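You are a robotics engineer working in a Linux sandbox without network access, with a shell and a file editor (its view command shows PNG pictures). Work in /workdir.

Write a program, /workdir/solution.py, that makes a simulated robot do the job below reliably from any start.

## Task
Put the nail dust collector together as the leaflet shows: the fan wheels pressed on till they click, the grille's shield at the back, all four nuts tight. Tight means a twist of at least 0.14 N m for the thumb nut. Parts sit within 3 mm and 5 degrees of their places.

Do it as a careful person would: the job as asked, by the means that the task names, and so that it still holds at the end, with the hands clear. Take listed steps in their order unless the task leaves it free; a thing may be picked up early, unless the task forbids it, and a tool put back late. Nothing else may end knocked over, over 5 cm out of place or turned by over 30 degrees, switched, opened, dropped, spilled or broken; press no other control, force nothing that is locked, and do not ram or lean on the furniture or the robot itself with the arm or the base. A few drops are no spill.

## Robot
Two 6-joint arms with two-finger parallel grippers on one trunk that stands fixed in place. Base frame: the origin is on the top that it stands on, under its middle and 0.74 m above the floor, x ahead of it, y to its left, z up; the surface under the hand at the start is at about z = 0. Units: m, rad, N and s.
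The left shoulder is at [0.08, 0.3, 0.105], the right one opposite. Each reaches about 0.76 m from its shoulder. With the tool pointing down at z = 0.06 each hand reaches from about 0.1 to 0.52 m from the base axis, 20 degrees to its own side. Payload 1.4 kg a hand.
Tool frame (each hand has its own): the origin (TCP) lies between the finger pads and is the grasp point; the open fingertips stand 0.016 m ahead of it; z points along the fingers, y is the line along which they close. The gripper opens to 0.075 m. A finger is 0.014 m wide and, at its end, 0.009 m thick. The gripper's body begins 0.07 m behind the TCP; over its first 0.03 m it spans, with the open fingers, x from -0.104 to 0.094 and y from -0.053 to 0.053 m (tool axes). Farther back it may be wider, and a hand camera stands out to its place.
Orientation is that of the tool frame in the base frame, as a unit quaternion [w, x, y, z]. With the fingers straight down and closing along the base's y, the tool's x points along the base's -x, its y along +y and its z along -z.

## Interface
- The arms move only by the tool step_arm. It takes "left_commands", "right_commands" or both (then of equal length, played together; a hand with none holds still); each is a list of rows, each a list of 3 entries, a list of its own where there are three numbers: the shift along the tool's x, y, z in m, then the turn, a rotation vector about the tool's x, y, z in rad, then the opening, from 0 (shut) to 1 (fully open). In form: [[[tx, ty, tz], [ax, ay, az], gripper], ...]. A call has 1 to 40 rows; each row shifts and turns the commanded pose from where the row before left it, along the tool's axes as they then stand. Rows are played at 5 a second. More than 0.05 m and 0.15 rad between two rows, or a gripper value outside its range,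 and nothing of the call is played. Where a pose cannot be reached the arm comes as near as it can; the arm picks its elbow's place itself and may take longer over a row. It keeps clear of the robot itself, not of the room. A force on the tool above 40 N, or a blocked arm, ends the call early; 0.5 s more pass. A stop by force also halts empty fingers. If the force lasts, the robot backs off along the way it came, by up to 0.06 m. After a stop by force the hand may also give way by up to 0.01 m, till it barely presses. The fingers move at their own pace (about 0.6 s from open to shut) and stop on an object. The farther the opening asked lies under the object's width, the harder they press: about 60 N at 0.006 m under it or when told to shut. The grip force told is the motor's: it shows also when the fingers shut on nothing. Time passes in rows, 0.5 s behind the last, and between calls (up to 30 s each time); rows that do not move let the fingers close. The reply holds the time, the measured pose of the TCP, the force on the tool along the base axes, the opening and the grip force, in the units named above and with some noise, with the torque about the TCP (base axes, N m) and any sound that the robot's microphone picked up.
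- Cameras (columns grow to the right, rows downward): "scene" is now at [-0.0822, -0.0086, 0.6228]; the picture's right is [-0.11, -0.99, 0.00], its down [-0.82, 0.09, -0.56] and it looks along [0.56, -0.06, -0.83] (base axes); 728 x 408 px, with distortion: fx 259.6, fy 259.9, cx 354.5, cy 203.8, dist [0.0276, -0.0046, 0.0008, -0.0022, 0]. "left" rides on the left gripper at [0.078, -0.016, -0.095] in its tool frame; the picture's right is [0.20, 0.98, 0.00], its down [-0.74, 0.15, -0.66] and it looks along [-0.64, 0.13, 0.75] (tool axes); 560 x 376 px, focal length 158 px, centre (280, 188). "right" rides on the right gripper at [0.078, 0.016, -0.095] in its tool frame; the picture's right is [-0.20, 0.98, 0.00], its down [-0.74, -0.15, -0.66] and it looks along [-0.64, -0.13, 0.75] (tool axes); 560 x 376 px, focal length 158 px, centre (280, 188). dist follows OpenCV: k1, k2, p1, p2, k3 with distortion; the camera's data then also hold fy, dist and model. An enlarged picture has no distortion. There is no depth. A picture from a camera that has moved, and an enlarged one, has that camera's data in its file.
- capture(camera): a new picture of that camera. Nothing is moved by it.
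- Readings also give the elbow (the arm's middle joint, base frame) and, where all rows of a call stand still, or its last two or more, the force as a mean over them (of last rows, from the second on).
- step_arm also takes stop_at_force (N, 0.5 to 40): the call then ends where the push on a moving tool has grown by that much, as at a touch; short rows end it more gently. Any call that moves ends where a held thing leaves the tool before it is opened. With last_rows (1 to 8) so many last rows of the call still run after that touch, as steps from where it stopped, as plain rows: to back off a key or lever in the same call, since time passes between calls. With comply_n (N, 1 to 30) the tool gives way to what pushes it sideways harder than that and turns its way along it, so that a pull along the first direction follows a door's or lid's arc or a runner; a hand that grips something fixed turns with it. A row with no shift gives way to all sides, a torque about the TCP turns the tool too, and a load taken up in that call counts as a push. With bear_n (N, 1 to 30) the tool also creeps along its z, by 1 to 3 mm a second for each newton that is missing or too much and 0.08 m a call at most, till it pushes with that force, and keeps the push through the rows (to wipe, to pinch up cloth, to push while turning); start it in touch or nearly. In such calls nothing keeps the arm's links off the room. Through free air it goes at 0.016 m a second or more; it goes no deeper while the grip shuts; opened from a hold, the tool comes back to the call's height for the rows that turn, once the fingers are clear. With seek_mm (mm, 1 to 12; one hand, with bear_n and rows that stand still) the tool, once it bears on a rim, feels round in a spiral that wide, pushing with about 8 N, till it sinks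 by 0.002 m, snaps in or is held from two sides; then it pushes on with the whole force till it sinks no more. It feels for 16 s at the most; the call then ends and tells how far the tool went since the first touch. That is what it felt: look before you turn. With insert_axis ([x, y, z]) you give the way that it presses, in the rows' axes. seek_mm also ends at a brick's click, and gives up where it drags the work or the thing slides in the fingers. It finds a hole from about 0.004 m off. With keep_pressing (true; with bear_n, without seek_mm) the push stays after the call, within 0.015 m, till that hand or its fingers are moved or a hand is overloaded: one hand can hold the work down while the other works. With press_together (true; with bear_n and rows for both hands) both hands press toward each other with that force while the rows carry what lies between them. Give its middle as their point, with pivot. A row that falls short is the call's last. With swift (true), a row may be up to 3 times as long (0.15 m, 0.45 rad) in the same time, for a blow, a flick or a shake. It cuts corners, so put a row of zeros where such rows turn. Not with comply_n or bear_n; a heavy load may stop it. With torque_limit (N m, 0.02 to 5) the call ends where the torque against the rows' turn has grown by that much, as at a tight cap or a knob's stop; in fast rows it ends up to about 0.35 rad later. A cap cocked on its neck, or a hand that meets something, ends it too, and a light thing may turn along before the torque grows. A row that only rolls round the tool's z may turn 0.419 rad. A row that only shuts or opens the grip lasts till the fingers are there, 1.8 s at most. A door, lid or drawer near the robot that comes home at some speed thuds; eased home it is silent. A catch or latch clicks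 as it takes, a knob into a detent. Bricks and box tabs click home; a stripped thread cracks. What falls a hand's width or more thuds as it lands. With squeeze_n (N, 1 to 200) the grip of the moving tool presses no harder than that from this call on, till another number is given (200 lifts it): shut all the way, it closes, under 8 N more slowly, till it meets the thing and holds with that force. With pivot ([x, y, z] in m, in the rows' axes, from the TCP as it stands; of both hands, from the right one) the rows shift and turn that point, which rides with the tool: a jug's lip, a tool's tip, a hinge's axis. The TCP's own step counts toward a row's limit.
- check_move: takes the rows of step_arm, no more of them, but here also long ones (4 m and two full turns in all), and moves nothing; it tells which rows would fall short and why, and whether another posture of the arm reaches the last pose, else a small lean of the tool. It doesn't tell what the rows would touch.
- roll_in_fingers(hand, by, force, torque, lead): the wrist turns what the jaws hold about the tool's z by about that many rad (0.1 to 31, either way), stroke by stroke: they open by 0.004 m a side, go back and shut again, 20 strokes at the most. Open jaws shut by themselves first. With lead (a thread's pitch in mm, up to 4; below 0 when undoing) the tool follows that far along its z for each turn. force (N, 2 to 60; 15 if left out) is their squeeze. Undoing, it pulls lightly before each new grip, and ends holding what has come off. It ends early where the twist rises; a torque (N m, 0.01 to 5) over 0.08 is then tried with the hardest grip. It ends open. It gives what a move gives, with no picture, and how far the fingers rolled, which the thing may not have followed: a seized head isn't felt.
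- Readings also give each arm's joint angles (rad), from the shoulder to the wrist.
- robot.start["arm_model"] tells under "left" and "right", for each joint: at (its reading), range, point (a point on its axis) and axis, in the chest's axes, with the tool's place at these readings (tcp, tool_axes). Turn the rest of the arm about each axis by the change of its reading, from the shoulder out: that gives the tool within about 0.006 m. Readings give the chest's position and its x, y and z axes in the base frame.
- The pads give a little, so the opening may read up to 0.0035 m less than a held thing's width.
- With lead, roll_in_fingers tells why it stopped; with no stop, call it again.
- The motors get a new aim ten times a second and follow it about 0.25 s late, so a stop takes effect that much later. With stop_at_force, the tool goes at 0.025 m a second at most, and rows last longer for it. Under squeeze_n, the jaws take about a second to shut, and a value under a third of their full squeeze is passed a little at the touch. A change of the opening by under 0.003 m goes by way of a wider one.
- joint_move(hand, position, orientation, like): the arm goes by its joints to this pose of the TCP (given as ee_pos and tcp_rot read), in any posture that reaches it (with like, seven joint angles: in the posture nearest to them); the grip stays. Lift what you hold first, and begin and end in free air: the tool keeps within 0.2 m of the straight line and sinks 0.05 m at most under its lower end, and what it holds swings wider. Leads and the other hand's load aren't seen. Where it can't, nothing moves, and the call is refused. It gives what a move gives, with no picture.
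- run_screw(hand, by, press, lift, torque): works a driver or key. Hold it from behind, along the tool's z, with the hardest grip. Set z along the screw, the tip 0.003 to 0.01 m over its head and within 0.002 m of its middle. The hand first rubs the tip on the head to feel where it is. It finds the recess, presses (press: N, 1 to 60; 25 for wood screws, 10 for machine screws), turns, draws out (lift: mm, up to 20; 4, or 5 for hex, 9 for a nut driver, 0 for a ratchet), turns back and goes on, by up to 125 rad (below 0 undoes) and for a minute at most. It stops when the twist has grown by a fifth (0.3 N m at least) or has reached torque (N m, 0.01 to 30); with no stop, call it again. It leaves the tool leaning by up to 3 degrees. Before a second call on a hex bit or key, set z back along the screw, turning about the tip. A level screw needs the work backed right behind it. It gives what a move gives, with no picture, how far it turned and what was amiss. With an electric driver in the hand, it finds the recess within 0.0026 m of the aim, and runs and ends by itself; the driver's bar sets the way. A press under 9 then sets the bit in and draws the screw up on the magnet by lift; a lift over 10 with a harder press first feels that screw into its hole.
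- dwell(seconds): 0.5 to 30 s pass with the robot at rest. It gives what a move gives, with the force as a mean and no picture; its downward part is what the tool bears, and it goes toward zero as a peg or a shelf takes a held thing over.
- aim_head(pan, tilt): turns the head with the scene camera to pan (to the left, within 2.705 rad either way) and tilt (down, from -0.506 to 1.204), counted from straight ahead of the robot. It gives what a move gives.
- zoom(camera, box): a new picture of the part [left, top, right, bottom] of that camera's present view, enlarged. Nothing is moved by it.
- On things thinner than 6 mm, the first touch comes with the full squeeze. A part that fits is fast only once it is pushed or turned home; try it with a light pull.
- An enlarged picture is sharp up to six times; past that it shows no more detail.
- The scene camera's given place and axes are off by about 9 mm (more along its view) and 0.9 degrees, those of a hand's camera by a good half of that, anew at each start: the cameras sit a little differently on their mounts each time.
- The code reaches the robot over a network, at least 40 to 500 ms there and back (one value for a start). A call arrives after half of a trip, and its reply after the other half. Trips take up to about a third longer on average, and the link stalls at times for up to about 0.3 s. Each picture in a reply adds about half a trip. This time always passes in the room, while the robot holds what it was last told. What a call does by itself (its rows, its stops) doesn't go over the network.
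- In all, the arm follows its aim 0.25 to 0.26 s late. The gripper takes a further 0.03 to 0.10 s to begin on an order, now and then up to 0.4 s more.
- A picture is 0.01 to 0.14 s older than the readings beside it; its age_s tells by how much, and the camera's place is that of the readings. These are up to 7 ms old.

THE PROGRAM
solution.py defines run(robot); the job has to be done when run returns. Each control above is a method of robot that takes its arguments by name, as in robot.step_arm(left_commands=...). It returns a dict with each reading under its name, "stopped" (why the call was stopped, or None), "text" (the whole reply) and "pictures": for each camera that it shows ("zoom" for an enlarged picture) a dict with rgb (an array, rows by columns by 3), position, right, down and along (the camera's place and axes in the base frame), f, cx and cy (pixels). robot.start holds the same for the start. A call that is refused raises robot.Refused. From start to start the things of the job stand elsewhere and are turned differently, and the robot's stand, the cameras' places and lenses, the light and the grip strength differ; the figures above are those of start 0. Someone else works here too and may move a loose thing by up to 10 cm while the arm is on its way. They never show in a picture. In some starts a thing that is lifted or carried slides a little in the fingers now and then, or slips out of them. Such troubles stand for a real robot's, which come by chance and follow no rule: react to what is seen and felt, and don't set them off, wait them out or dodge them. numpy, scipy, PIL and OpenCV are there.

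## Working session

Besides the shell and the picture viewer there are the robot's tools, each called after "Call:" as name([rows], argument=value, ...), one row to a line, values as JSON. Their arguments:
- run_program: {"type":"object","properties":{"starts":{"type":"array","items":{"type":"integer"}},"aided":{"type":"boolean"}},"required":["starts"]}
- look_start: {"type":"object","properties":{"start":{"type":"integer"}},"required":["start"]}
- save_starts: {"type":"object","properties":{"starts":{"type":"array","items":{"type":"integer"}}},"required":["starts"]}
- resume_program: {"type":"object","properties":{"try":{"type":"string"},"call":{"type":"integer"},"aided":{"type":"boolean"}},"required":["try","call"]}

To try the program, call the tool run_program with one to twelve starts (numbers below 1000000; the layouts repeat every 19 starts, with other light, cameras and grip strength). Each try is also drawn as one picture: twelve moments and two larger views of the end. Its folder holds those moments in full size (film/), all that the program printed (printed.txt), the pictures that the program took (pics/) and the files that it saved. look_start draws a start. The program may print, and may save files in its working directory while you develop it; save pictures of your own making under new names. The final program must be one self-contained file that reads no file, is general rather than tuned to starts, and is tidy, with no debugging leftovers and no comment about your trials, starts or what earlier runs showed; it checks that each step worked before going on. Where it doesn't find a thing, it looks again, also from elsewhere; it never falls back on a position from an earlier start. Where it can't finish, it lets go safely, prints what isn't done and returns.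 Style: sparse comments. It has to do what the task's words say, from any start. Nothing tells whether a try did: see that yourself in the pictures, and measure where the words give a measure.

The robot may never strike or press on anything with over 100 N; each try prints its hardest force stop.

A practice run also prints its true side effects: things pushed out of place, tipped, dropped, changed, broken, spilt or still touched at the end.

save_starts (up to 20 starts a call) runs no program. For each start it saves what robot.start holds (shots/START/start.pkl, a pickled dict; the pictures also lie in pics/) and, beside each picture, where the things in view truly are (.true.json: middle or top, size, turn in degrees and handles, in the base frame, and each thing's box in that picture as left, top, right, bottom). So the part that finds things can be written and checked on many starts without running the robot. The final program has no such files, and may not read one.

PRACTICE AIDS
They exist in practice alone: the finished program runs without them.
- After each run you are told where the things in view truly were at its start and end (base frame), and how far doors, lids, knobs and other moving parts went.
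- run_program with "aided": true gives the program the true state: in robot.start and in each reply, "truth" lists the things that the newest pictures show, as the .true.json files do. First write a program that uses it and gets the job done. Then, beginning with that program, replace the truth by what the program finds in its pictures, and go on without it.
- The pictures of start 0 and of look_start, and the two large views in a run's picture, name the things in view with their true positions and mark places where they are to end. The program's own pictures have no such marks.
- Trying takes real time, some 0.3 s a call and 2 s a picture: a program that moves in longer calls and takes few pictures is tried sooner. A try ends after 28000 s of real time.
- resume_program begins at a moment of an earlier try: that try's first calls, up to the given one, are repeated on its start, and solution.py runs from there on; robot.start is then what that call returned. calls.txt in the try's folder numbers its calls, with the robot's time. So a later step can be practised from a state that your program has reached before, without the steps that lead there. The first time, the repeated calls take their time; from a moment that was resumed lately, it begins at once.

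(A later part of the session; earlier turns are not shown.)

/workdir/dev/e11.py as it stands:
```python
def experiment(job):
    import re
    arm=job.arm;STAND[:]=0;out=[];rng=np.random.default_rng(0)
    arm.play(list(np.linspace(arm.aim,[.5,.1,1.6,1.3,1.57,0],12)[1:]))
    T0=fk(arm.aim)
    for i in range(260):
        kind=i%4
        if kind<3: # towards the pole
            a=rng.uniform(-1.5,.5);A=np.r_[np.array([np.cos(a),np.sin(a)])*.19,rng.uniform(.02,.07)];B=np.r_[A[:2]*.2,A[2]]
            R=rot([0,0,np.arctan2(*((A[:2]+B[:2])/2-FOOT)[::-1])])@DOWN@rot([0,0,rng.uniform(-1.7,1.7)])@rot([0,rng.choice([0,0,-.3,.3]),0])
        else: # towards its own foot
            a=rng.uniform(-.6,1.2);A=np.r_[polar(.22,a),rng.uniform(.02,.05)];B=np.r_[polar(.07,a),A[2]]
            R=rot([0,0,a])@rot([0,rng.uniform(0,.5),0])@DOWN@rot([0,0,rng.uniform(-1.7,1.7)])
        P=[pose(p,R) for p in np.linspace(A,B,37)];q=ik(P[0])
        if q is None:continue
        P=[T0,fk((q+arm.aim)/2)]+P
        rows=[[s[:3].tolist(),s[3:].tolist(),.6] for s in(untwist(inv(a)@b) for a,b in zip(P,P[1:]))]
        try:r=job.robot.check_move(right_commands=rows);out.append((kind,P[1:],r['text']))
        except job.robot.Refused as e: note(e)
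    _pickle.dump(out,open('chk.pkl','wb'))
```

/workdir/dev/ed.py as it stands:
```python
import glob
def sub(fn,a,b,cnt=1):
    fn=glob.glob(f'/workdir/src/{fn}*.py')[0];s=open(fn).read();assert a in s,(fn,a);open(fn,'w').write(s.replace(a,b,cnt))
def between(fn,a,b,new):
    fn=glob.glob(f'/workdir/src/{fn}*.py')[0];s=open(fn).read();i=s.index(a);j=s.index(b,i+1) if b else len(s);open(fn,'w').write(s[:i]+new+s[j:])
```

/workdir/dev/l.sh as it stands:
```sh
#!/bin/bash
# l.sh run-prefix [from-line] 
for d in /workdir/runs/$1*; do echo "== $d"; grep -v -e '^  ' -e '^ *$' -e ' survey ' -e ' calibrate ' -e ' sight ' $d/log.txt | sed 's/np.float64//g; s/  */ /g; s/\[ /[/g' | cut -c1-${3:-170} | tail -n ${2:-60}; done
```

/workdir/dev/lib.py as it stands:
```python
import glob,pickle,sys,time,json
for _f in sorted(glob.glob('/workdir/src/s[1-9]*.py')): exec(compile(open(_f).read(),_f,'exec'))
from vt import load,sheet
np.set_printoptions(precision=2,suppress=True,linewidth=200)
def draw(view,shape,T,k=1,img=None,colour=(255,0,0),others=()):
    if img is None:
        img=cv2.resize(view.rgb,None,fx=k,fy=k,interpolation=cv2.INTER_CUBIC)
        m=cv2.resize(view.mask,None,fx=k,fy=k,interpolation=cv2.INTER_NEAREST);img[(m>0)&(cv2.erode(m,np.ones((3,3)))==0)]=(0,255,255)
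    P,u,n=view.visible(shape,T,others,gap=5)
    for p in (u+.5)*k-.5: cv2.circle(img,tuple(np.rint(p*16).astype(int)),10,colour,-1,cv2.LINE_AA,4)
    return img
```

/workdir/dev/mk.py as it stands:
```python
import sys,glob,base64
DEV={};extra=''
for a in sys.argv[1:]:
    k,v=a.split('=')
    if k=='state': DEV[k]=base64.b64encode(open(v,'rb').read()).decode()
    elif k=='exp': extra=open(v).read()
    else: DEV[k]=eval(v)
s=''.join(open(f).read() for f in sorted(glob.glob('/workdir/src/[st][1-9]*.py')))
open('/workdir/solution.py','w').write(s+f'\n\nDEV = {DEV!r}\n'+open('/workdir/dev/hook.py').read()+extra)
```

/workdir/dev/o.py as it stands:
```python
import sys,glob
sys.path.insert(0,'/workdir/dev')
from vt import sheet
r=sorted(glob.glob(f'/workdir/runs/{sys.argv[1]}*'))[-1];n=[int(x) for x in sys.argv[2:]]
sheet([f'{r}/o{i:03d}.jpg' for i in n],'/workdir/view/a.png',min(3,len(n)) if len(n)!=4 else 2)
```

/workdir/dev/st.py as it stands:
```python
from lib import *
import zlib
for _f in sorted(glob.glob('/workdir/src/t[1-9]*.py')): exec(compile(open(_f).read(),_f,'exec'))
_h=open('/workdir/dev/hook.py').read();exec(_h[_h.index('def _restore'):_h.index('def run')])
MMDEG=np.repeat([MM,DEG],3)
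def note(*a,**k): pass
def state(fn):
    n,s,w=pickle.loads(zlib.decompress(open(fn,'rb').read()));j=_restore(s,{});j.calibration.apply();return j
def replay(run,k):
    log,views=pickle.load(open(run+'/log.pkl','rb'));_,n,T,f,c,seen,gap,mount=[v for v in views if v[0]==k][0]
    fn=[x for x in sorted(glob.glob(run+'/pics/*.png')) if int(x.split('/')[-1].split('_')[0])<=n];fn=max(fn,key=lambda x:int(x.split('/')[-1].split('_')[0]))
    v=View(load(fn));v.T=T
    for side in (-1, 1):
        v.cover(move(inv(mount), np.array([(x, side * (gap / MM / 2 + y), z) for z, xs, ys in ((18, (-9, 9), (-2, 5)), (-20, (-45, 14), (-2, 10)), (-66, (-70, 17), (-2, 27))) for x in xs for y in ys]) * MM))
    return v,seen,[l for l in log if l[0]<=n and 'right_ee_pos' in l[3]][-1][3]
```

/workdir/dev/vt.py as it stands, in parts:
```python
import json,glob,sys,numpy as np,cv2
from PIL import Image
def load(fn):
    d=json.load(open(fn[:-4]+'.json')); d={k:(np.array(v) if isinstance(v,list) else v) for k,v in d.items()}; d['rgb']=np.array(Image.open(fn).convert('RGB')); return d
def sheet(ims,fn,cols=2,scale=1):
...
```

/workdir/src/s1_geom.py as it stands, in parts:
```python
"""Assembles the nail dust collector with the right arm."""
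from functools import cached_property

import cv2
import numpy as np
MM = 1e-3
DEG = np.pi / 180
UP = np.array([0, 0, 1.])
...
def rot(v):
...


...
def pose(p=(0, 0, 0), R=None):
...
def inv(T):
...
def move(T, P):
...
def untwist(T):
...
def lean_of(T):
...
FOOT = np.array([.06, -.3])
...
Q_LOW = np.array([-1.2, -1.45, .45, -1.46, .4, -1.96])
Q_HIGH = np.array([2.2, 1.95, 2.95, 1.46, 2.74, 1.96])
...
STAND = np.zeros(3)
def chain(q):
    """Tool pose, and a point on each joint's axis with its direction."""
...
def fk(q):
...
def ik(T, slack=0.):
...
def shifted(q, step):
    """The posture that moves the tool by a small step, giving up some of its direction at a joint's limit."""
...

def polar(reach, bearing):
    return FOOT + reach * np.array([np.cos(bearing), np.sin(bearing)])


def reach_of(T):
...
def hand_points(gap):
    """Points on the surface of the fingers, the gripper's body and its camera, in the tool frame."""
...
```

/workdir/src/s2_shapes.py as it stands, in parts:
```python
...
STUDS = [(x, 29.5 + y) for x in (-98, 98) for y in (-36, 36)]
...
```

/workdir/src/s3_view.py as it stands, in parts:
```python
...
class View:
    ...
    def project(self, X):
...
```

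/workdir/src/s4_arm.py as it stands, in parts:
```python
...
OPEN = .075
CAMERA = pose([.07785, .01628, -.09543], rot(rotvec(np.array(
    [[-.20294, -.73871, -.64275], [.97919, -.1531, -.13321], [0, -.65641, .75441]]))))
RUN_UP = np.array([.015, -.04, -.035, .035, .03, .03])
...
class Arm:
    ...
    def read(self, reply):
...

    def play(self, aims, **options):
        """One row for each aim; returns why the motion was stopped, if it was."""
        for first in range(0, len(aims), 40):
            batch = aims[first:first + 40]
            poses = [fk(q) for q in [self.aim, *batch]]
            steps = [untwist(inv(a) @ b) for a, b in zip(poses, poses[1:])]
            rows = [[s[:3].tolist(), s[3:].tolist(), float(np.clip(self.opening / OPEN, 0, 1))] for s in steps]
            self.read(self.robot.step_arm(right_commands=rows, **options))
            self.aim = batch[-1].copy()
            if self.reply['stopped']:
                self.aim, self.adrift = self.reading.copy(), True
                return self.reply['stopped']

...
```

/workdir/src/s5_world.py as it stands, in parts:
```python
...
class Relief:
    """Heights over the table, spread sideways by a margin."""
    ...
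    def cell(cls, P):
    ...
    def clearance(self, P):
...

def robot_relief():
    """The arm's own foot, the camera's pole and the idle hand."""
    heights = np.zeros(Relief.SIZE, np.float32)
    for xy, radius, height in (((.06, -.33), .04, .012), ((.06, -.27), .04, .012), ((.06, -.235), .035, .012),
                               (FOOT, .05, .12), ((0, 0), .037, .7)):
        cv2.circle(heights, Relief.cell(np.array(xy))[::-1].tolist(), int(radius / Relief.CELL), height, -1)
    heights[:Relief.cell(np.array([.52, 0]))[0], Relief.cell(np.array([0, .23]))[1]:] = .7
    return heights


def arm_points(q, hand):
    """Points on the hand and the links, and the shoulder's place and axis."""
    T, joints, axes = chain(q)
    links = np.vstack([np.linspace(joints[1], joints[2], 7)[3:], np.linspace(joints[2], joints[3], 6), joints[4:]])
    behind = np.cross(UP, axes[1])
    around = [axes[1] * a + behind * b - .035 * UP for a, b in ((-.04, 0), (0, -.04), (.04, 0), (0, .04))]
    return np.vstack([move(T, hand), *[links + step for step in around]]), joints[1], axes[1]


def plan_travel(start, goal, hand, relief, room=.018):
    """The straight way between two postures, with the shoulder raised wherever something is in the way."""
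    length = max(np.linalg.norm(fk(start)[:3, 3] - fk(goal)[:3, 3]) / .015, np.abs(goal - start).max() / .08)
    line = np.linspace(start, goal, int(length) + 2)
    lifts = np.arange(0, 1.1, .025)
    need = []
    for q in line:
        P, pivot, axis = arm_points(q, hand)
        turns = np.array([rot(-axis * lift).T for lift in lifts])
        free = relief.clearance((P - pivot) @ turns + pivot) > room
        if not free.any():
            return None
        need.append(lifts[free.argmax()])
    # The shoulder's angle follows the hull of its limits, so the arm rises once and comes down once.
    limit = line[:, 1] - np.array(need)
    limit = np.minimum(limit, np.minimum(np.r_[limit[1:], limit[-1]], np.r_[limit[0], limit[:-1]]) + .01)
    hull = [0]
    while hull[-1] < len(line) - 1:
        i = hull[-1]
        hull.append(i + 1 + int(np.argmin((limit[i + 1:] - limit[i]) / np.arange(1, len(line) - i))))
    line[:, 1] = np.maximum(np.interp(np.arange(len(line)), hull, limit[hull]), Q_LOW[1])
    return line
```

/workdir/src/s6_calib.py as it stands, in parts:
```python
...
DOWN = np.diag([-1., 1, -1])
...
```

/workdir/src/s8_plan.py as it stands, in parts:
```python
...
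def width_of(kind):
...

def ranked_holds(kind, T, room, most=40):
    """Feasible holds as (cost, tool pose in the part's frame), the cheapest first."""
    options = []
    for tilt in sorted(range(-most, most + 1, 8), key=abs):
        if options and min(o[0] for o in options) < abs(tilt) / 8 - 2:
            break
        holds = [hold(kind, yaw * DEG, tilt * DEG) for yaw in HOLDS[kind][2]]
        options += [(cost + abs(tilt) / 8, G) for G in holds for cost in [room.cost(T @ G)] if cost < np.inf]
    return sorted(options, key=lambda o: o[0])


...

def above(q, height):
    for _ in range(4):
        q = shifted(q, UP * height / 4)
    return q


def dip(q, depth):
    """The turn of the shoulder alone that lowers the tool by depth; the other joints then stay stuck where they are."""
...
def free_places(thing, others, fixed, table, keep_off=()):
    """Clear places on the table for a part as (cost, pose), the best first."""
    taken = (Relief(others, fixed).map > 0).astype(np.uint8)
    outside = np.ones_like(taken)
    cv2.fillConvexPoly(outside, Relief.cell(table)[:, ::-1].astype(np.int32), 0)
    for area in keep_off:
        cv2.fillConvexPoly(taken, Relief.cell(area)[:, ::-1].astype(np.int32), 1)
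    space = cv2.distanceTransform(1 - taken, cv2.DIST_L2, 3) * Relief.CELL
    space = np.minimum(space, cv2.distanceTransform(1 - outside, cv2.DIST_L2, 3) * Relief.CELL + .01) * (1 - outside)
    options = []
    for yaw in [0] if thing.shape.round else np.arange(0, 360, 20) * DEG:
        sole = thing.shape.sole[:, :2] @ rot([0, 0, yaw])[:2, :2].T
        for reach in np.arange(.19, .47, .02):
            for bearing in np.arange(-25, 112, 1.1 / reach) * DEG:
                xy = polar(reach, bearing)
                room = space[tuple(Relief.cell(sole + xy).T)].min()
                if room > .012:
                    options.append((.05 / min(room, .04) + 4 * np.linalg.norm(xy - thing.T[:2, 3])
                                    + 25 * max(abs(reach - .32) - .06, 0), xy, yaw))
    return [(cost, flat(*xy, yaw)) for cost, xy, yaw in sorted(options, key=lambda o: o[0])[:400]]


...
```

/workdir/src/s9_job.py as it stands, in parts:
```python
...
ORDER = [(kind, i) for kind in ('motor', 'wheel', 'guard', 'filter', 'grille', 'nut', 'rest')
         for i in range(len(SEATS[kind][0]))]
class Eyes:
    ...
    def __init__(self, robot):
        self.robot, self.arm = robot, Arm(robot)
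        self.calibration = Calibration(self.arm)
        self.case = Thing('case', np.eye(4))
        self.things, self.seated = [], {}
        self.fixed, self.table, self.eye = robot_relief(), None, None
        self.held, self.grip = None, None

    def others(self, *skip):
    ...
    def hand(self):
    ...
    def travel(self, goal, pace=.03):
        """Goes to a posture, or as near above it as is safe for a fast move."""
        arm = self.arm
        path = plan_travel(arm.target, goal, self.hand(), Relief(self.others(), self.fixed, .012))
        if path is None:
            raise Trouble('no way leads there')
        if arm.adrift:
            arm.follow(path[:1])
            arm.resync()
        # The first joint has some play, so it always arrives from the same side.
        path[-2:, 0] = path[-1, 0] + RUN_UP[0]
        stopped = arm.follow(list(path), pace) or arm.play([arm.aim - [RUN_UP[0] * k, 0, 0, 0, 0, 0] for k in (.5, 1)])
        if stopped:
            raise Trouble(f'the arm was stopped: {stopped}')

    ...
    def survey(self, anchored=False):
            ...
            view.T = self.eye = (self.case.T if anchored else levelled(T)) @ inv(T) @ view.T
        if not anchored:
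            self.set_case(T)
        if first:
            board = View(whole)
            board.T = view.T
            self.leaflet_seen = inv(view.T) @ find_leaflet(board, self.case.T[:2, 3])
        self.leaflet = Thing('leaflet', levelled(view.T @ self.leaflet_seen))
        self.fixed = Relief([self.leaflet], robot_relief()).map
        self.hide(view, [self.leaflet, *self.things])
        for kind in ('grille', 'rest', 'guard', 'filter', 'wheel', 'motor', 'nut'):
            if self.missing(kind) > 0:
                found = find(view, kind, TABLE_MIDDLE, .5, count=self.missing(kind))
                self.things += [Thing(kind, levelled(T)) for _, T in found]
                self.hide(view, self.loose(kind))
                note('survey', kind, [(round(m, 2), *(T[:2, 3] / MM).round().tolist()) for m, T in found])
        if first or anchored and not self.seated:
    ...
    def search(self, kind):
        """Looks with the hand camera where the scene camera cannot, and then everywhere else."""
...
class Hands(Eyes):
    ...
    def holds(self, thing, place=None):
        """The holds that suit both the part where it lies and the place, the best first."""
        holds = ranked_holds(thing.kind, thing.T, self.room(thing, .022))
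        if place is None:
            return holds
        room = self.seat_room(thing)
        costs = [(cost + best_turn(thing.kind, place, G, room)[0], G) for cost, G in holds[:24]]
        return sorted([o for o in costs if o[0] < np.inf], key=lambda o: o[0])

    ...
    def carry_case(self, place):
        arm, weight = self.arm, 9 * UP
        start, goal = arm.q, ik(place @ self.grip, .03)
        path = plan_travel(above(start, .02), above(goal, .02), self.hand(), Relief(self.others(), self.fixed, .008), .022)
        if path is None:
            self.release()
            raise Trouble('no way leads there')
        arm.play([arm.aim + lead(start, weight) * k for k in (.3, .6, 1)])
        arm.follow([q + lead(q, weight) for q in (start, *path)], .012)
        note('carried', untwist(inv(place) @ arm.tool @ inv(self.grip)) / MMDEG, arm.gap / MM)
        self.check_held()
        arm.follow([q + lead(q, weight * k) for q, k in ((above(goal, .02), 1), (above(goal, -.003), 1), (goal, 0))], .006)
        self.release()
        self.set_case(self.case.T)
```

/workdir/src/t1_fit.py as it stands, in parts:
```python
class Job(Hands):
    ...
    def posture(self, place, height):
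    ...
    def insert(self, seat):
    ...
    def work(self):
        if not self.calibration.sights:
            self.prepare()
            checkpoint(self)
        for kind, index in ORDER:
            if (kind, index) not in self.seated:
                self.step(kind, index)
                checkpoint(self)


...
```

View /workdir/view/a.png

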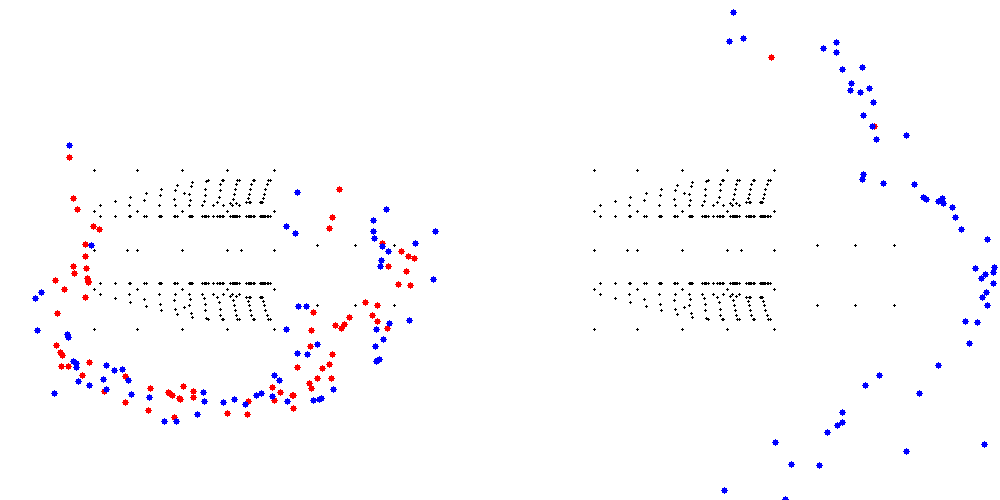

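```bash
cd /workdir; cat > /tmp/p.py <<'EOF'
import sys;sys.path.insert(0,'/workdir/dev')
from ed import *
between('s5','def robot_relief','def arm_points','''def robot_relief(arm):
    """The arm's own foot, the idle hand and the camera's pole, the last also where the controller takes it to be."""
    q = np.array([1.4, -.1, 2.1, 1.1, 1.57, 0])
    error = (move(fk(q + arm.error(q)), -.085 * UP) - move(fk(q), -.085 * UP) + STAND)[:2]
    foot, heights = FOOT + STAND[:2], np.zeros(Relief.SIZE, np.float32)
    discs = [(foot + [0, y], .04, .012) for y in (-.065, -.03, .03, .065)]
    discs += [((0, 0), .04, .1), (error, .048, .115), (foot, .045, .12), ((0, 0), .025, .7), (error, .03, .7)]
    for xy, radius, height in discs:
        cv2.circle(heights, Relief.cell(np.array(xy))[::-1].tolist(), int(radius / Relief.CELL), height, -1)
    heights[:Relief.cell(np.array([.52, 0]))[0], Relief.cell(np.array([0, .23]))[1]:] = .7
    return heights


''')
sub('s9',"robot_relief(), None, None","robot_relief(self.arm), None, None")
sub('s9',"Relief([self.leaflet], robot_relief()).map","Relief([self.leaflet], robot_relief(self.arm)).map")
sub('s4','''    def play(self, aims, **options):
        """One row for each aim; returns why the motion was stopped, if it was."""
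        for first in range(0, len(aims), 40):
            batch = aims[first:first + 40]
            poses = [fk(q) for q in [self.aim, *batch]]
            steps = [untwist(inv(a) @ b) for a, b in zip(poses, poses[1:])]
            rows = [[s[:3].tolist(), s[3:].tolist(), float(np.clip(self.opening / OPEN, 0, 1))] for s in steps]
            self.read(self.robot.step_arm(right_commands=rows, **options))
''','''    def rows(self, aims, opening):
        poses = [fk(q) for q in [self.aim, *aims]]
        steps = [untwist(inv(a) @ b) for a, b in zip(poses, poses[1:])]
        return [[s[:3].tolist(), s[3:].tolist(), float(np.clip(opening / OPEN, 0, 1))] for s in steps]

    def allows(self, q, opening):
        """Asks the controller whether it would let the arm come down into a posture."""
        path = [*np.linspace(self.target, above(q, .12), 8)[1:], above(q, .04), q + RUN_UP, q - self.lag]
        rows = self.rows([p - self.error(p) for p in path], opening)
        short = re.search(r'fall short: row ([\\d, ]+)', self.robot.check_move(right_commands=rows)['text'])
        return not short or max(map(int, re.findall(r'\\d+', short[1]))) < len(rows) - 2

    def play(self, aims, **options):
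        """One row for each aim; returns why the motion was stopped, if it was."""
        for first in range(0, len(aims), 40):
            batch = aims[first:first + 40]
            self.read(self.robot.step_arm(right_commands=self.rows(batch, self.opening), **options))
''')
sub('s1',"from functools import","import re\nfrom functools import")
between('s8','def above','def dip','')
sub('s1','def polar(','''def above(q, height):
    for _ in range(4):
        q = shifted(q, UP * height / 4)
    return q


def polar(''')
sub('s8','''def ranked_holds(kind, T, room, most=40):''','''def near_robot(T):
    return np.hypot(*T[:2, 3]) < .19 or reach_of(T) < .18


def ranked_holds(kind, T, room, most=40):''')
sub('s8',"if options and min(o[0] for o in options) < abs(tilt) / 8 - 2:","if options and min(o[0] for o in options) < abs(tilt) / 8 - 2 and not near_robot(T):")
sub('s9',"""        if place is None:
            return holds
""","""        if near_robot(thing.T):
            allowed = (o for o in holds if self.arm.allows(ik(thing.T @ o[1]), width_of(thing.kind) + .022))
            holds = list(islice(allowed, 4))
        if place is None:
            return holds
""")
sub('s1',"from functools import cached_property\n","from functools import cached_property\nfrom itertools import islice\n")
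sub('s8',"if room > .012:","if room > .012 and np.hypot(*xy) > .19:")
sub('t1',"""        for kind, index in ORDER:""","""        self.fixed = Relief([self.leaflet], robot_relief(self.arm)).map
        for kind, index in ORDER:""")
EOF
python3 /tmp/p.py; ls runs/017_start2/*.z; python3 dev/mk.py state=runs/017_start2/state177.z until=5; tail -3 runs/017_start2/calls.txt
```

```text
runs/017_start2/state146.z
runs/017_start2/state177.z
176 332.1 s zoom
177 332.8 s zoom
178 338.4 s step_arm
```

Call:
resume_program(try="017_start2", call=177, aided=true)

```text
start 2: the program ran to its end; ended at 347 s after 18 calls; force stops 0; side effects: dc wheel1 is still touched; picture: runs/019_start2/film.png
truly, at the start (base frame, m): dust collector case middle [0.486, -0.269, 0.041], turned 143.0 degrees; fan motor middle [0.291, 0.009, 0.014], turned -33.0 degrees; pleated filter middle [0.548, -0.476, 0.011], turned 134.0 degrees; fan motor middle [0.264, -0.107, 0.014], turned -133.0 degrees; pleated filter middle [0.657, -0.524, 0.011], turned 145.0 degrees; fan guard middle [0.486, -0.584, 0.011], turned -54.0 degrees; top grille middle [0.317, -0.406, 0.014], turned 141.0 degrees; wrist rest middle [0.713, -0.428, 0.018], turned 135.0 degrees; fan wheel middle [0.19, -0.23, 0.008], turned -34.0 degrees; fan wheel middle [0.063, -0.103, 0.008], turned -21.0 degrees; thumb nut middle [0.348, -0.121, 0.008], turned -135.0 degrees; thumb nut middle [0.403, -0.017, 0.008], turned 113.0 degrees; thumb nut middle [0.231, -0.154, 0.008], turned -58.0 degrees; thumb nut middle [0.171, -0.094, 0.008], turned 83.0 degrees; bamboo tray middle [0.288, 0.391, 0.015], turned 45.0 degrees; dust collector leaflet middle [0.242, -0.609, 0.133], turned 132.0 degrees
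truly, at the end (base frame, m): dust collector case middle [0.392, -0.183, 0.041], turned 111.0 degrees; pleated filter middle [0.548, -0.476, 0.011], turned 134.0 degrees; pleated filter middle [0.657, -0.524, 0.011], turned 145.0 degrees; top grille middle [0.317, -0.406, 0.014], turned 141.0 degrees; wrist rest middle [0.713, -0.428, 0.018], turned 135.0 degrees; fan wheel middle [0.19, -0.23, 0.008], turned -34.0 degrees; fan wheel middle [0.06, -0.106, 0.032], turned -18.0 degrees; thumb nut middle [0.199, 0.045, 0.008], turned -89.0 degrees; thumb nut middle [0.403, -0.017, 0.008], turned 113.0 degrees; thumb nut middle [0.171, -0.094, 0.008], turned 83.0 degrees; bamboo tray middle [0.288, 0.391, 0.015], turned 45.0 degrees
eat)
    ~~~~~~~~~~~^^^^^^
  File "solution.py", line 1619, in insert
    self.travel(above(self.posture(place, 0), clear))
    ~~~~~~~~~~~^^^^^^^^^^^^^^^^^^^^^^^^^^^^^^^^^^^^^^
  File "solution.py", line 1211, in travel
    raise Trouble('no way leads there')
<run_path>.Trouble: no way leads there
```

```bash
cd /workdir; dev/l.sh 019 100 | sed 's/"right joints allow[^"]*"//'
```

```text
== /workdir/runs/019_start2
185 0s fetch wheel [64.9 -101.1] [(3.4)] 
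188 339s measure wheel 0.63 [2.1 -0.9 -4.7 -0.4 -0.5 -0. ] #1
192 344s at grasp wheel 1.0 [-0.1 1.5 -2.9 -0.8 0.3 -0.2] [-0.1 -0.4 -0.3 0.5 0.6 0.2] 
193 345s grip 21.9 52.7 [1.3 0. -2.4 -0. 0.8 -0. ] 
195 347s held 1 0.75 [-2.2 0.4 -0.8 -0.3 -0.2 -0.3] #2
195 347s turn 0.2 
195 347s Traceback (most recent call last):
<run_path>.Trouble: no way leads there
195 347s real 18 cpu 2 
```

```bash
cd /workdir; cat > /tmp/p.py <<'EOF'
import sys;sys.path.insert(0,'/workdir/dev')
from ed import *
between('s5','def plan_travel',None,'''def plan_travel(start, goal, hand, things, fixed, room=.018):
    """A way between two postures: the shoulder rises over the parts, and it bends round what is tall."""
    low, tight, wide = Relief(things, None, .012), Relief([], fixed, .002), Relief([], fixed, .026)
    lifts, random = np.arange(0, 1.1, .025), np.random.default_rng(0)

    def risk(P):
        return 9 * (low.clearance(P) < room) + 9 * (tight.clearance(P) < 0) + .3 * (wide.clearance(P) < room)

    def straight(a, b):
        length = max(np.linalg.norm(fk(a)[:3, 3] - fk(b)[:3, 3]) / .015, np.abs(b - a).max() / .08)
        return np.linspace(a, b, int(length) + 2)

    def least_lift(q):
        P, pivot, axis = arm_points(q, hand)
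        turns = np.array([rot(-axis * lift).T for lift in lifts])
        return lifts[np.argmin(lifts + risk((P - pivot) @ turns + pivot))]

    def lifted(line):
        # The shoulder's angle follows the hull of its limits, so the arm rises once and comes down once.
        limit = line[:, 1] - [least_lift(q) for q in line]
        limit = np.minimum(limit, np.minimum(np.r_[limit[1:], limit[-1]], np.r_[limit[0], limit[:-1]]) + .01)
        hull = [0]
        while hull[-1] < len(line) - 1:
            i = hull[-1]
            hull.append(i + 1 + int(np.argmin((limit[i + 1:] - limit[i]) / np.arange(1, len(line) - i))))
        line[:, 1] = np.maximum(np.interp(np.arange(len(line)), hull, limit[hull]), Q_LOW[1])
        return line

    best = np.inf, np.inf, None
    for attempt in range(40):
        via = start + (goal - start) * random.uniform(-.1, 1.1, 6) + random.normal(size=6) * .007 * attempt
        via = np.clip(via, Q_LOW + .05, Q_HIGH - .05)
        line = lifted(np.vstack([straight(start, via), straight(via, goal)[1:]]) if attempt else straight(start, goal))
        risks = [risk(arm_points(q, hand)[0]) for q in line]
        best = min(best, (sum(risks) + .05 * len(line), sum(risks), line), key=lambda o: o[0])
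        if best[1] < .06 * attempt + .01:
            break
    return best[2] if best[1] < 25 else None
''')
sub('s9',"self.hand(), Relief(self.others(), self.fixed, .012))","self.hand(), self.others(), self.fixed)")
sub('s9',"self.hand(), Relief(self.others(), self.fixed, .008), .022)","self.hand(), self.others(), self.fixed, .022)")
sub('s9',"self.fixed = Relief([self.leaflet], robot_relief(self.arm)).map","self.fixed = np.maximum(Relief([self.leaflet], None, .006).map, robot_relief(self.arm))")
sub('t1',"self.fixed = Relief([self.leaflet], robot_relief(self.arm)).map","self.fixed = np.maximum(Relief([self.leaflet], None, .006).map, robot_relief(self.arm))")
EOF
python3 /tmp/p.py; python3 dev/mk.py state=runs/017_start2/state177.z until=5
```

```text
(no output)
```

Call:
resume_program(try="017_start2", call=177, aided=true)

```text
start 2: the program ran to its end; ended at 444 s after 74 calls; force stops 1, the hardest at 44 N; side effects: dc case is still touched; dc wheel1 is still touched; picture: runs/020_start2/film.png
truly, at the start (base frame, m): dust collector case middle [0.486, -0.269, 0.041], turned 143.0 degrees; fan motor middle [0.291, 0.009, 0.014], turned -33.0 degrees; pleated filter middle [0.548, -0.476, 0.011], turned 134.0 degrees; fan motor middle [0.264, -0.107, 0.014], turned -133.0 degrees; pleated filter middle [0.657, -0.524, 0.011], turned 145.0 degrees; fan guard middle [0.486, -0.584, 0.011], turned -54.0 degrees; top grille middle [0.317, -0.406, 0.014], turned 141.0 degrees; wrist rest middle [0.713, -0.428, 0.018], turned 135.0 degrees; fan wheel middle [0.19, -0.23, 0.008], turned -34.0 degrees; fan wheel middle [0.063, -0.103, 0.008], turned -21.0 degrees; thumb nut middle [0.348, -0.121, 0.008], turned -135.0 degrees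; thumb nut middle [0.403, -0.017, 0.008], turned 113.0 degrees; thumb nut middle [0.231, -0.154, 0.008], turned -58.0 degrees; thumb nut middle [0.171, -0.094, 0.008], turned 83.0 degrees; bamboo tray middle [0.288, 0.391, 0.015], turned 45.0 degrees; dust collector leaflet middle [0.242, -0.609, 0.133], turned 132.0 degrees
truly, at the end (base frame, m): dust collector case middle [0.392, -0.183, 0.041], turned 111.0 degrees; fan motor middle [0.349, -0.153, 0.021], turned -154.0 degrees; pleated filter middle [0.548, -0.476, 0.011], turned 134.0 degrees; fan motor middle [0.38, -0.235, 0.021], turned -86.0 degrees; fan guard middle [0.486, -0.584, 0.011], turned -54.0 degrees; top grille middle [0.317, -0.406, 0.014], turned 141.0 degrees; wrist rest middle [0.713, -0.428, 0.018], turned 135.0 degrees; fan wheel middle [0.19, -0.23, 0.008], turned -34.0 degrees; fan wheel middle [0.376, -0.241, 0.057], turned 77.0 degrees; thumb nut middle [0.199, 0.045, 0.008], turned -89.0 degrees; thumb nut middle [0.403, -0.017, 0.008], turned 113.0 degrees; thumb nut middle [0.231, -0.154, 0.008], turned -58.0 degrees; thumb nut middle [0.171, -0.094, 0.008], turned 83.0 degrees; bamboo tray middle [0.288, 0.391, 0.015], turned 45.0 degrees; dust collector leaflet middle [0.242, -0.609, 0.133], turned 132.0 degrees
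  r = f(**k); s.clock = r.get('clock', s.clock)
    return self._answer()
           ~~~~~~~~~~~~^^
Refused: row 1 steps farther than a row can; nothing moved
```

```bash
cd /workdir; sed -i "s/s\/np.float64\/\/g;/s\/np.float64\/\/g; s\/\"right joints allow[^\"]*\"\/\/;/" dev/l.sh; dev/l.sh 020 100
```

```text
== /workdir/runs/020_start2
185 0s fetch wheel [64.9 -101.1] [(3.4)] 
188 341s measure wheel 0.65 [3.1 -0.6 -5.3 -0.3 -1. -0.1] #1
192 347s at grasp wheel 0.6 [1.4 0.2 -2.6 -0.5 0.5 -0.3] [-0.1 -0.4 -0.2 0.6 0.5 0.3] 
193 348s grip 21.8 52.7 [1.7 -0. -2.8 -0. 0.8 -0. ] 
195 349s held 1 0.74 [-3.3 0.4 -0.9 -0.9 -0.3 -0.7] #2
195 349s turn 0.2 
200 363s measure case 0.62 [-0.3 0.3 -0.7 0.2 0.2 -0.6] #3
208 377s held 0.4 0.62 [-0. -0. 0.1 -0.1 0.1 -0. ] #4
209 377s measure case 0.64 [0.8 -0.9 -1.6 0. 0.1 -0. ] #5
209 377s hover 0.61 [-0.4 1.2 8.6 0.6 0.1 0.2] 
214 385s held 0.4 0.67 [-0.3 -0.6 -0.5 -1.2 1.1 -0.6] #6
215 385s measure case 0.63 [-0. -0.8 -1.3 0. -0. -0. ] #7
215 385s hover 0.53 [-0.6 1.2 7.8 -1.2 -0.8 -0. ] 
224 401s held 0.4 0.61 [-1. 0.5 0.7 0.8 1.9 0.6] #8
225 401s measure case 0.63 [0.1 -0.4 -2.2 0.1 -0.1 0. ] #9
225 401s hover 1.25 [-1. 1.3 11.3 1.1 -1.6 0.2] 
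234 418s held 0.4 0.59 [0.6 -0.2 -0.6 -0.4 -0.9 -0.1] #10
235 418s measure case 0.65 [0.4 0.6 -4.5 0.1 -0.1 0. ] #11
235 418s hover 2.02 [-1.6 0.7 13.3 -0.5 1. 0.2] 
244 435s held 0.4 0.61 [0.1 0.4 0.8 0.9 -1.1 0.5] #12
245 435s measure case 0.63 [0.9 -0.4 -3.9 -0.1 -0.6 -0.1] #13
245 435s hover 1.78 [-1.2 1.2 11.9 0.7 1.3 0.1] 
246 439s dipped [-0.6 0.5 15.5 0.5 1.1 0.1] [] 
247 440s pressed 4 [-0.6 1. 13. 0.9 1. 0.1] [-4.6, 0.0, 25.1] [] 
248 441s pressed 8 [-0. 0.8 10.6 1.1 1. 0. ] [-6.8, -3.5, 28.3] [] 
249 442s pressed 14 [1.9 3.2 7. 1.9 -0.2 -0.1] [-7.1, -4.6, 31.6] [] 
250 443s STOPPED step_arm stopped in row 2 (right hand): the force on the tool passed its limit at 44 N (the readings are from after the stop); the commanded pose is now 
250 443s pressed 20 [-5.2 4.9 20.5 2. 1. -0.4] [0.5, 0.6, 8.4] [, 'stops so far: 1, the hardest at 44 N', 'stopped in row 2 (right hand): the force on the tool passed its
251 443s Traceback (most recent call last):
Refused: row 1 steps farther than a row can; nothing moved
251 443s real 140 cpu 13 
```

```bash
cd /workdir; python3 dev/o.py 020_start2 2 3 4 5 8 13
```

```text
(no output)
```

View /workdir/view/a.png

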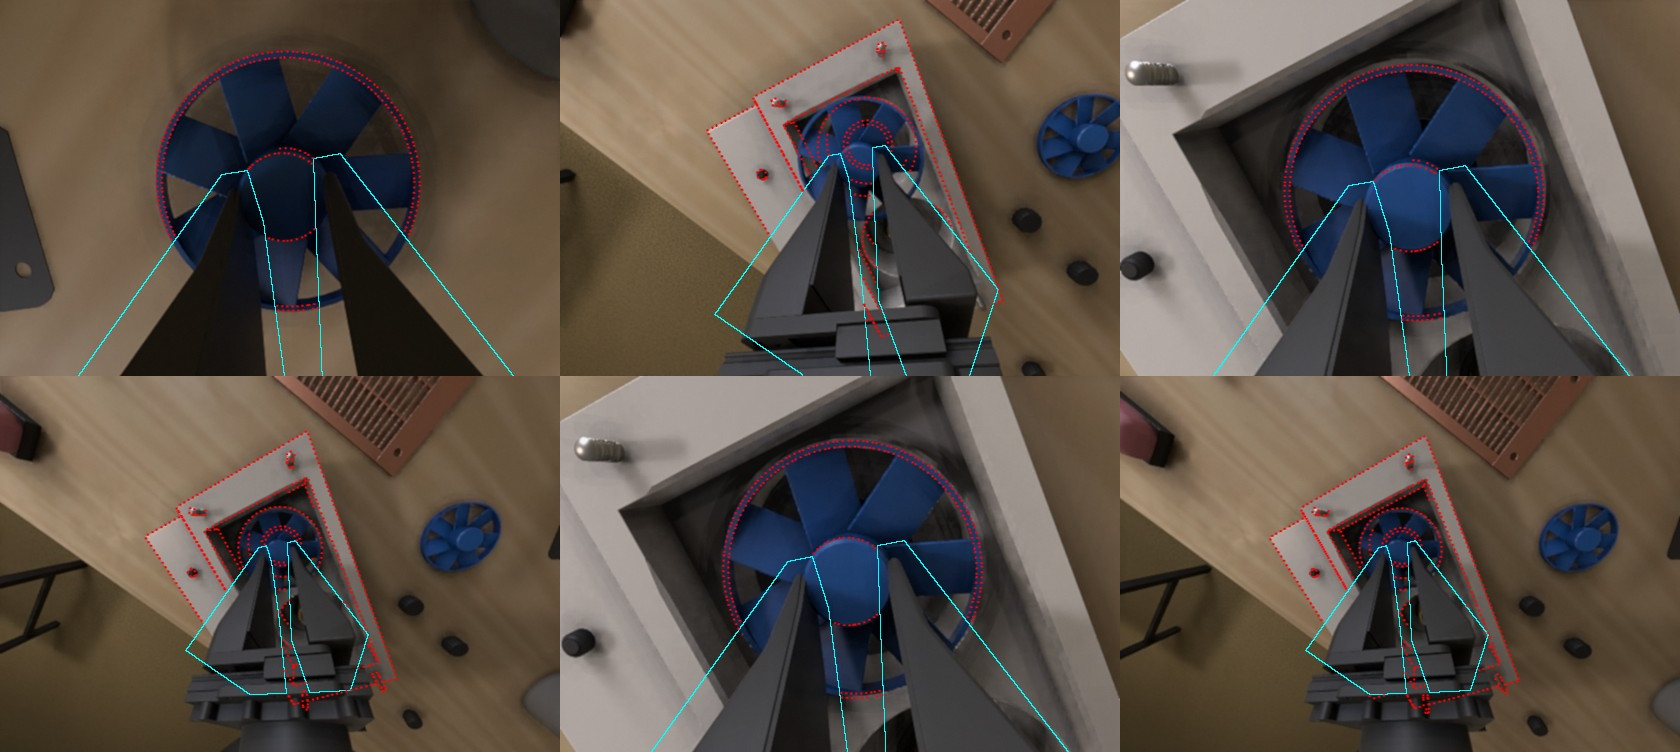

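```bash
cd /workdir; cat > /tmp/a.py <<'EOF'
import sys,re;sys.path.insert(0,'/workdir/dev')
from st import *
j=state('runs/017_start2/state177.z');log,views=pickle.load(open('runs/020_start2/log.pkl','rb'))
for k in(5,7,13):
    _,n,T,f,c,seen,gap,mount=[v for v in views if v[0]==k][0];C=mount@seen
    print(k,'tilt',lean_of(inv(C)@pose(R=DOWN))/DEG,'studs in tool',move(C,[(x*MM,y*MM,.0785) for x,y in STUDS]).round(4).__mul__(1000).tolist(),'tcp in case',inv(C)[:3,3]/MM)
for n,name,k,r in log:
    if name=='step_arm' and 199<n<226:print(n,r['right_wrist_force'],r['right_moment'])
EOF
python3 /tmp/a.py
```

```text
5 tilt 24.26673636255649 studs in tool [[51.9, -49.099999999999994, 9.4], [67.8, 20.6, 17.9], [-121.5, -0.0, -67.8], [-105.5, 69.7, -59.3]] tcp in case [-36.13  28.41  66.6 ]
7 tilt 24.489762077479686 studs in tool [[51.6, -49.5, 9.5], [68.0, 20.2, 17.7], [-121.1, 0.1, -68.6], [-104.80000000000001, 69.8, -60.5]] tcp in case [-36.17  28.59  66.23]
13 tilt 26.638212314873506 studs in tool [[50.2, -49.5, 13.899999999999999], [66.19999999999999, 20.1, 23.099999999999998], [-119.5, 0.7, -70.3], [-103.5, 70.3, -61.0]] tcp in case [-35.89  28.41  69.22]
201 [-0.1, 0.8, 2.9] [0.0, 0.07, 0.06]
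202 [-3.6, -1.0, 5.4] [0.48, -0.08, 0.05]
203 [-1.4, 3.8, 8.6] [0.55, -0.14, 0.02]
204 [-1.3, 1.9, 9.1] [0.86, -0.21, 0.2]
205 [-1.9, 0.8, 6.7] [0.65, -0.19, 0.12]
206 [-1.5, 1.9, 6.3] [0.48, -0.12, 0.05]
207 [0.5, 4.0, 6.2] [0.41, -0.05, 0.12]
210 [-3.1, 0.1, 5.7] [0.48, -0.16, 0.13]
211 [-1.4, 0.2, 6.1] [0.56, -0.09, -0.03]
212 [2.2, 3.7, 7.4] [0.52, -0.01, 0.09]
213 [1.9, 4.1, 8.7] [0.68, -0.04, 0.13]
216 [-3.3, 1.4, 7.6] [0.71, -0.18, 0.19]
217 [-2.2, -1.1, 10.0] [0.79, -0.03, 0.11]
218 [-3.1, -1.0, 8.3] [0.75, -0.08, 0.05]
219 [-2.1, 0.4, 8.7] [0.72, -0.13, 0.07]
220 [-0.7, 0.6, 12.2] [0.78, 0.0, 0.03]
221 [0.2, 3.0, 12.2] [0.71, -0.07, 0.05]
222 [-3.1, 0.4, 10.7] [0.85, -0.17, 0.13]
223 [-4.4, 0.6, 12.0] [0.91, -0.22, 0.12]
```

```bash
cd /workdir; cat > /tmp/a.py <<'EOF'
import sys,re;sys.path.insert(0,'/workdir/dev')
from st import *
for run,ns in(('017_start2',list(range(122,140))+[164,165,168,169,170]),('020_start2',[200,201,202,207,213,223,233,243,246,247,248,249])):
  log,views=pickle.load(open(f'runs/{run}/log.pkl','rb'))
  for n,name,k,r in log:
    if name=='step_arm' and n in ns:
        q=np.delete(r['right_joint angles'],2);T,P,A=chain(q);tau=np.cross(A,T[:3,3]-P)@r['right_wrist_force']+A@r['right_moment']
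        print(n,r['right_wrist_force'],r['right_moment'],tau,np.array(r['right_ee_pos'])*1000)
EOF
python3 /tmp/a.py; ls runs/020_start2/film
```

```text
123 [0.4, -1.0, 0.9] [0.0, 0.06, 0.07] [-0.29 -0.22 -0.2   0.03  0.19 -0.07] [ 384.  -222.6   70.6]
124 [-3.4, -1.0, 0.7] [0.07, 0.17, -0.03] [-0.09  0.11  1.06  0.95 -0.12  0.2 ] [ 382.3 -223.6   51.3]
125 [3.2, 1.2, 3.2] [-0.06, 0.02, -0.06] [ 0.08 -1.12 -1.89 -0.87  0.19 -0.11] [ 383.4 -221.5   54.7]
126 [-0.6, 1.3, 1.5] [-0.07, 0.0, -0.06] [ 0.41 -0.43 -0.35  0.   -0.1   0.05] [ 382.8 -221.    52.8]
127 [-0.1, 0.7, 1.3] [-0.04, 0.02, -0.04] [ 0.19 -0.38 -0.37 -0.04 -0.02  0.02] [ 383.6 -222.7   51.8]
128 [-3.4, -1.2, 1.4] [-0.05, -0.02, -0.04] [-0.16 -0.24  0.76  0.82  0.12  0.18] [ 381.6 -223.3   52.2]
129 [0.6, 0.9, 1.6] [-0.04, 0.09, -0.03] [ 0.21 -0.44 -0.61 -0.16 -0.03 -0.02] [ 382.8 -222.5   52.4]
132 [-4.2, 0.1, -0.8] [-0.02, -0.07, -0.11] [ 0.25  0.4   1.38  0.89 -0.22  0.28] [ 383.9 -222.8   51.4]
133 [-2.5, 0.8, 0.8] [-0.02, -0.06, -0.07] [ 0.38 -0.19  0.37  0.41 -0.18  0.15] [ 384.6 -221.8   52.3]
134 [-0.6, 0.0, 2.3] [-0.06, 0.05, -0.04] [ 0.01 -0.61 -0.38  0.13  0.12  0.04] [ 383.7 -222.4   53.3]
137 [-2.0, -0.3, 1.3] [-0.07, -0.04, 0.01] [ 0.06 -0.28  0.29  0.43  0.07  0.06] [ 382.1 -224.8   38.8]
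138 [5.8, 2.8, 4.5] [-0.06, 0.28, -0.06] [ 0.4  -1.54 -2.99 -1.36  0.06 -0.24] [ 383.2 -224.    38.5]
139 [2.3, 2.7, 7.2] [0.01, 0.32, 0.04] [ 0.73 -2.14 -2.62 -0.64 -0.09 -0.2 ] [ 382.9 -223.4   37.7]
164 [0.1, 0.8, 1.6] [-0.07, 0.06, -0.04] [ 0.17 -0.43 -0.46 -0.05 -0.13  0.06] [ 347.7 -138.3   49.3]
165 [0.0, 0.8, 1.6] [-0.06, 0.05, -0.06] [ 0.17 -0.44 -0.45 -0.04 -0.14  0.08] [ 346.8 -139.    50.6]
168 [-4.9, -0.6, 1.7] [-0.12, -0.3, -0.16] [ 0.46 -0.42  0.9   0.89 -0.07 -0.05] [ 344.6 -139.7   36.5]
169 [0.9, 2.3, 5.1] [-0.46, -0.33, -0.14] [ 0.37 -1.8  -1.98 -0.62  0.05  0.19] [ 345.1 -139.8   36.9]
170 [-0.1, 2.7, 8.8] [-0.5, -0.48, -0.23] [ 0.56 -3.   -2.78 -0.62 -0.13  0.26] [ 345.  -139.7   36.1]
201 [-0.1, 0.8, 2.9] [0.0, 0.07, 0.06] [ 0.32 -0.8  -0.63  0.1   0.16 -0.09] [ 377.1 -212.5   85.6]
202 [-3.6, -1.0, 5.4] [0.48, -0.08, 0.05] [ 0.04 -1.81 -0.44  0.63 -0.01  0.19] [ 378.6 -213.5   72.7]
207 [0.5, 4.0, 6.2] [0.41, -0.05, 0.12] [ 1.34 -2.18 -2.24 -0.55 -0.11 -0.11] [ 377.1 -213.4   66.3]
213 [1.9, 4.1, 8.7] [0.68, -0.04, 0.13] [ 1.27 -3.1  -3.23 -0.85  0.02 -0.16] [ 377.6 -213.2   66.3]
223 [-4.4, 0.6, 12.0] [0.91, -0.22, 0.12] [ 0.69 -4.08 -2.06  0.59  0.11  0.23] [ 378.1 -213.3   67.2]
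233 [-6.1, -0.3, 16.7] [1.22, -0.19, 0.16] [ 0.6  -5.51 -2.55  1.06  0.33  0.3 ] [ 377.1 -212.8   67.1]
243 [-1.2, 1.5, 18.2] [1.43, -0.17, 0.15] [ 0.73 -6.25 -4.4  -0.04  0.47  0.09] [ 377.  -212.4   65.8]
246 [-4.2, -1.0, 24.7] [2.1, -0.08, 0.17] [ 0.22 -8.3  -4.81  0.82  0.53  0.24] [ 377.  -212.2   64.4]
247 [-4.6, 0.0, 25.1] [2.15, -0.29, 0.27] [ 0.67 -8.61 -5.08  0.63  0.5   0.23] [ 376.7 -212.1   62. ]
248 [-6.8, -3.5, 28.3] [2.19, -0.32, 0.45] [-0.06 -9.43 -4.62  1.54  0.99  0.2 ] [ 376.8 -211.6   59.6]
249 [-7.1, -4.6, 31.6] [2.66, -0.44, 0.56] [ -0.25 -10.67  -5.31   1.55   1.01   0.17] [ 375.  -210.4   55.9]
00_331s.png
01_349s.png
02_349s.png
03_369s.png
04_369s.png
05_390s.png
06_390s.png
07_412s.png
08_412s.png
09_435s.png
10_435s.png
11_444s.png
```

```bash
cd /workdir; python3 - <<'EOF'
import sys;sys.path.insert(0,'dev')
from vt import *
import glob
a=np.array(Image.open('runs/020_start2/film/09_435s.png').convert('RGB'));print(a.shape)
f=sorted(glob.glob('runs/020_start2/pics/*right.png'))[-1];b=np.array(Image.open(f).convert('RGB'));print(f)
H,W=a.shape[:2]
sheet([cv2.resize(a[int(H*.2):int(H*.65),int(W*.3):int(W*.65)],(760,560),interpolation=cv2.INTER_CUBIC),cv2.resize(b[130:,150:440],None,fx=2.6,fy=2.3,interpolation=cv2.INTER_CUBIC)],'view/a.png',2)
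EOF
```

```text
(400, 640, 3)
runs/020_start2/pics/279_right.png
```

View /workdir/view/a.png

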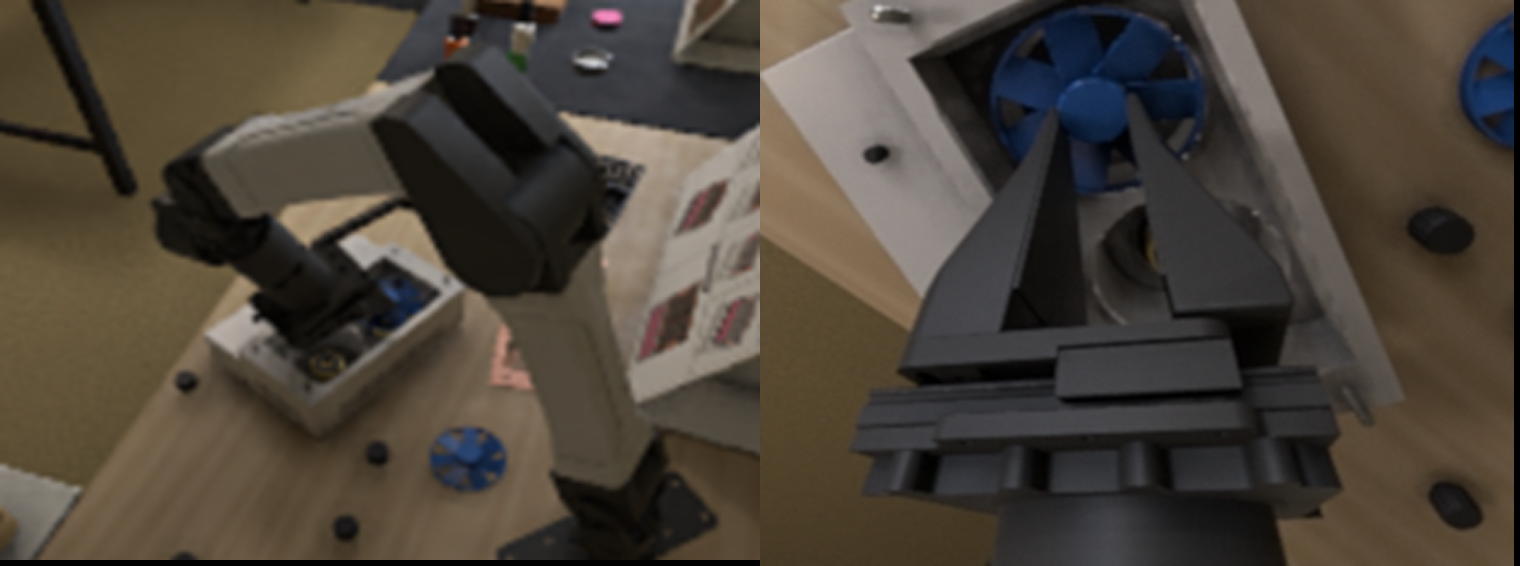

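```bash
cd /workdir; cat > /tmp/a.py <<'EOF'
import sys,re;sys.path.insert(0,'/workdir/dev')
from st import *
j=state('runs/017_start2/state177.z');log,views=pickle.load(open('runs/020_start2/log.pkl','rb'))
_,n,T,f,c,seen,gap,mount=[v for v in views if v[0]==5][0];C=mount@seen
print(untwist(inv(CAMERA)@mount)/MMDEG)
for x in range(-20,120,15):print(x,move(C,np.array([x,-13.4,64.8])*MM)/MM,move(C,np.array([x,72.3,64.8])*MM)/MM)
v=View(load(sorted(glob.glob('runs/020_start2/pics/*right.png'))[-1]));k=3;im=cv2.resize(v.rgb,None,fx=k,fy=k,interpolation=cv2.INTER_CUBIC);im=(255*(im/255.)**.7).astype(np.uint8)
H=hand_points(gap);
for p in (v.project(move(inv(mount),H[H[:,2]>-.066]))+.5)*k:cv2.circle(im,tuple(p.astype(int)),2,(255,0,0),-1)
sheet([im[380:,450:1300]],'view/a.png',1)
EOF
python3 /tmp/a.py; grep -n "left" dev/e*.py | head -5 | cut -c1-200
```

```text
[ 0.56 -3.2  -0.91  0.68 -0.22 -0.08]
-20 [-24.27 -36.47  -9.62] [-5.29 46.5   0.44]
-5 [-37.54 -32.71 -15.53] [-18.56  50.25  -5.47]
10 [-50.8  -28.96 -21.44] [-31.82  54.   -11.38]
25 [-64.07 -25.21 -27.35] [-45.09  57.75 -17.28]
40 [-77.34 -21.46 -33.25] [-58.36  61.5  -23.19]
55 [-90.61 -17.71 -39.16] [-71.63  65.26 -29.1 ]
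70 [-103.87  -13.96  -45.07] [-84.89  69.01 -35.01]
85 [-117.14  -10.2   -50.98] [-98.16  72.76 -40.92]
100 [-130.41   -6.45  -56.89] [-111.43   76.51  -46.82]
115 [-143.67   -2.7   -62.79] [-124.7    80.26  -52.73]
dev/e3.py:16:        p=robot.capture(camera='left')['pictures']['left']
```

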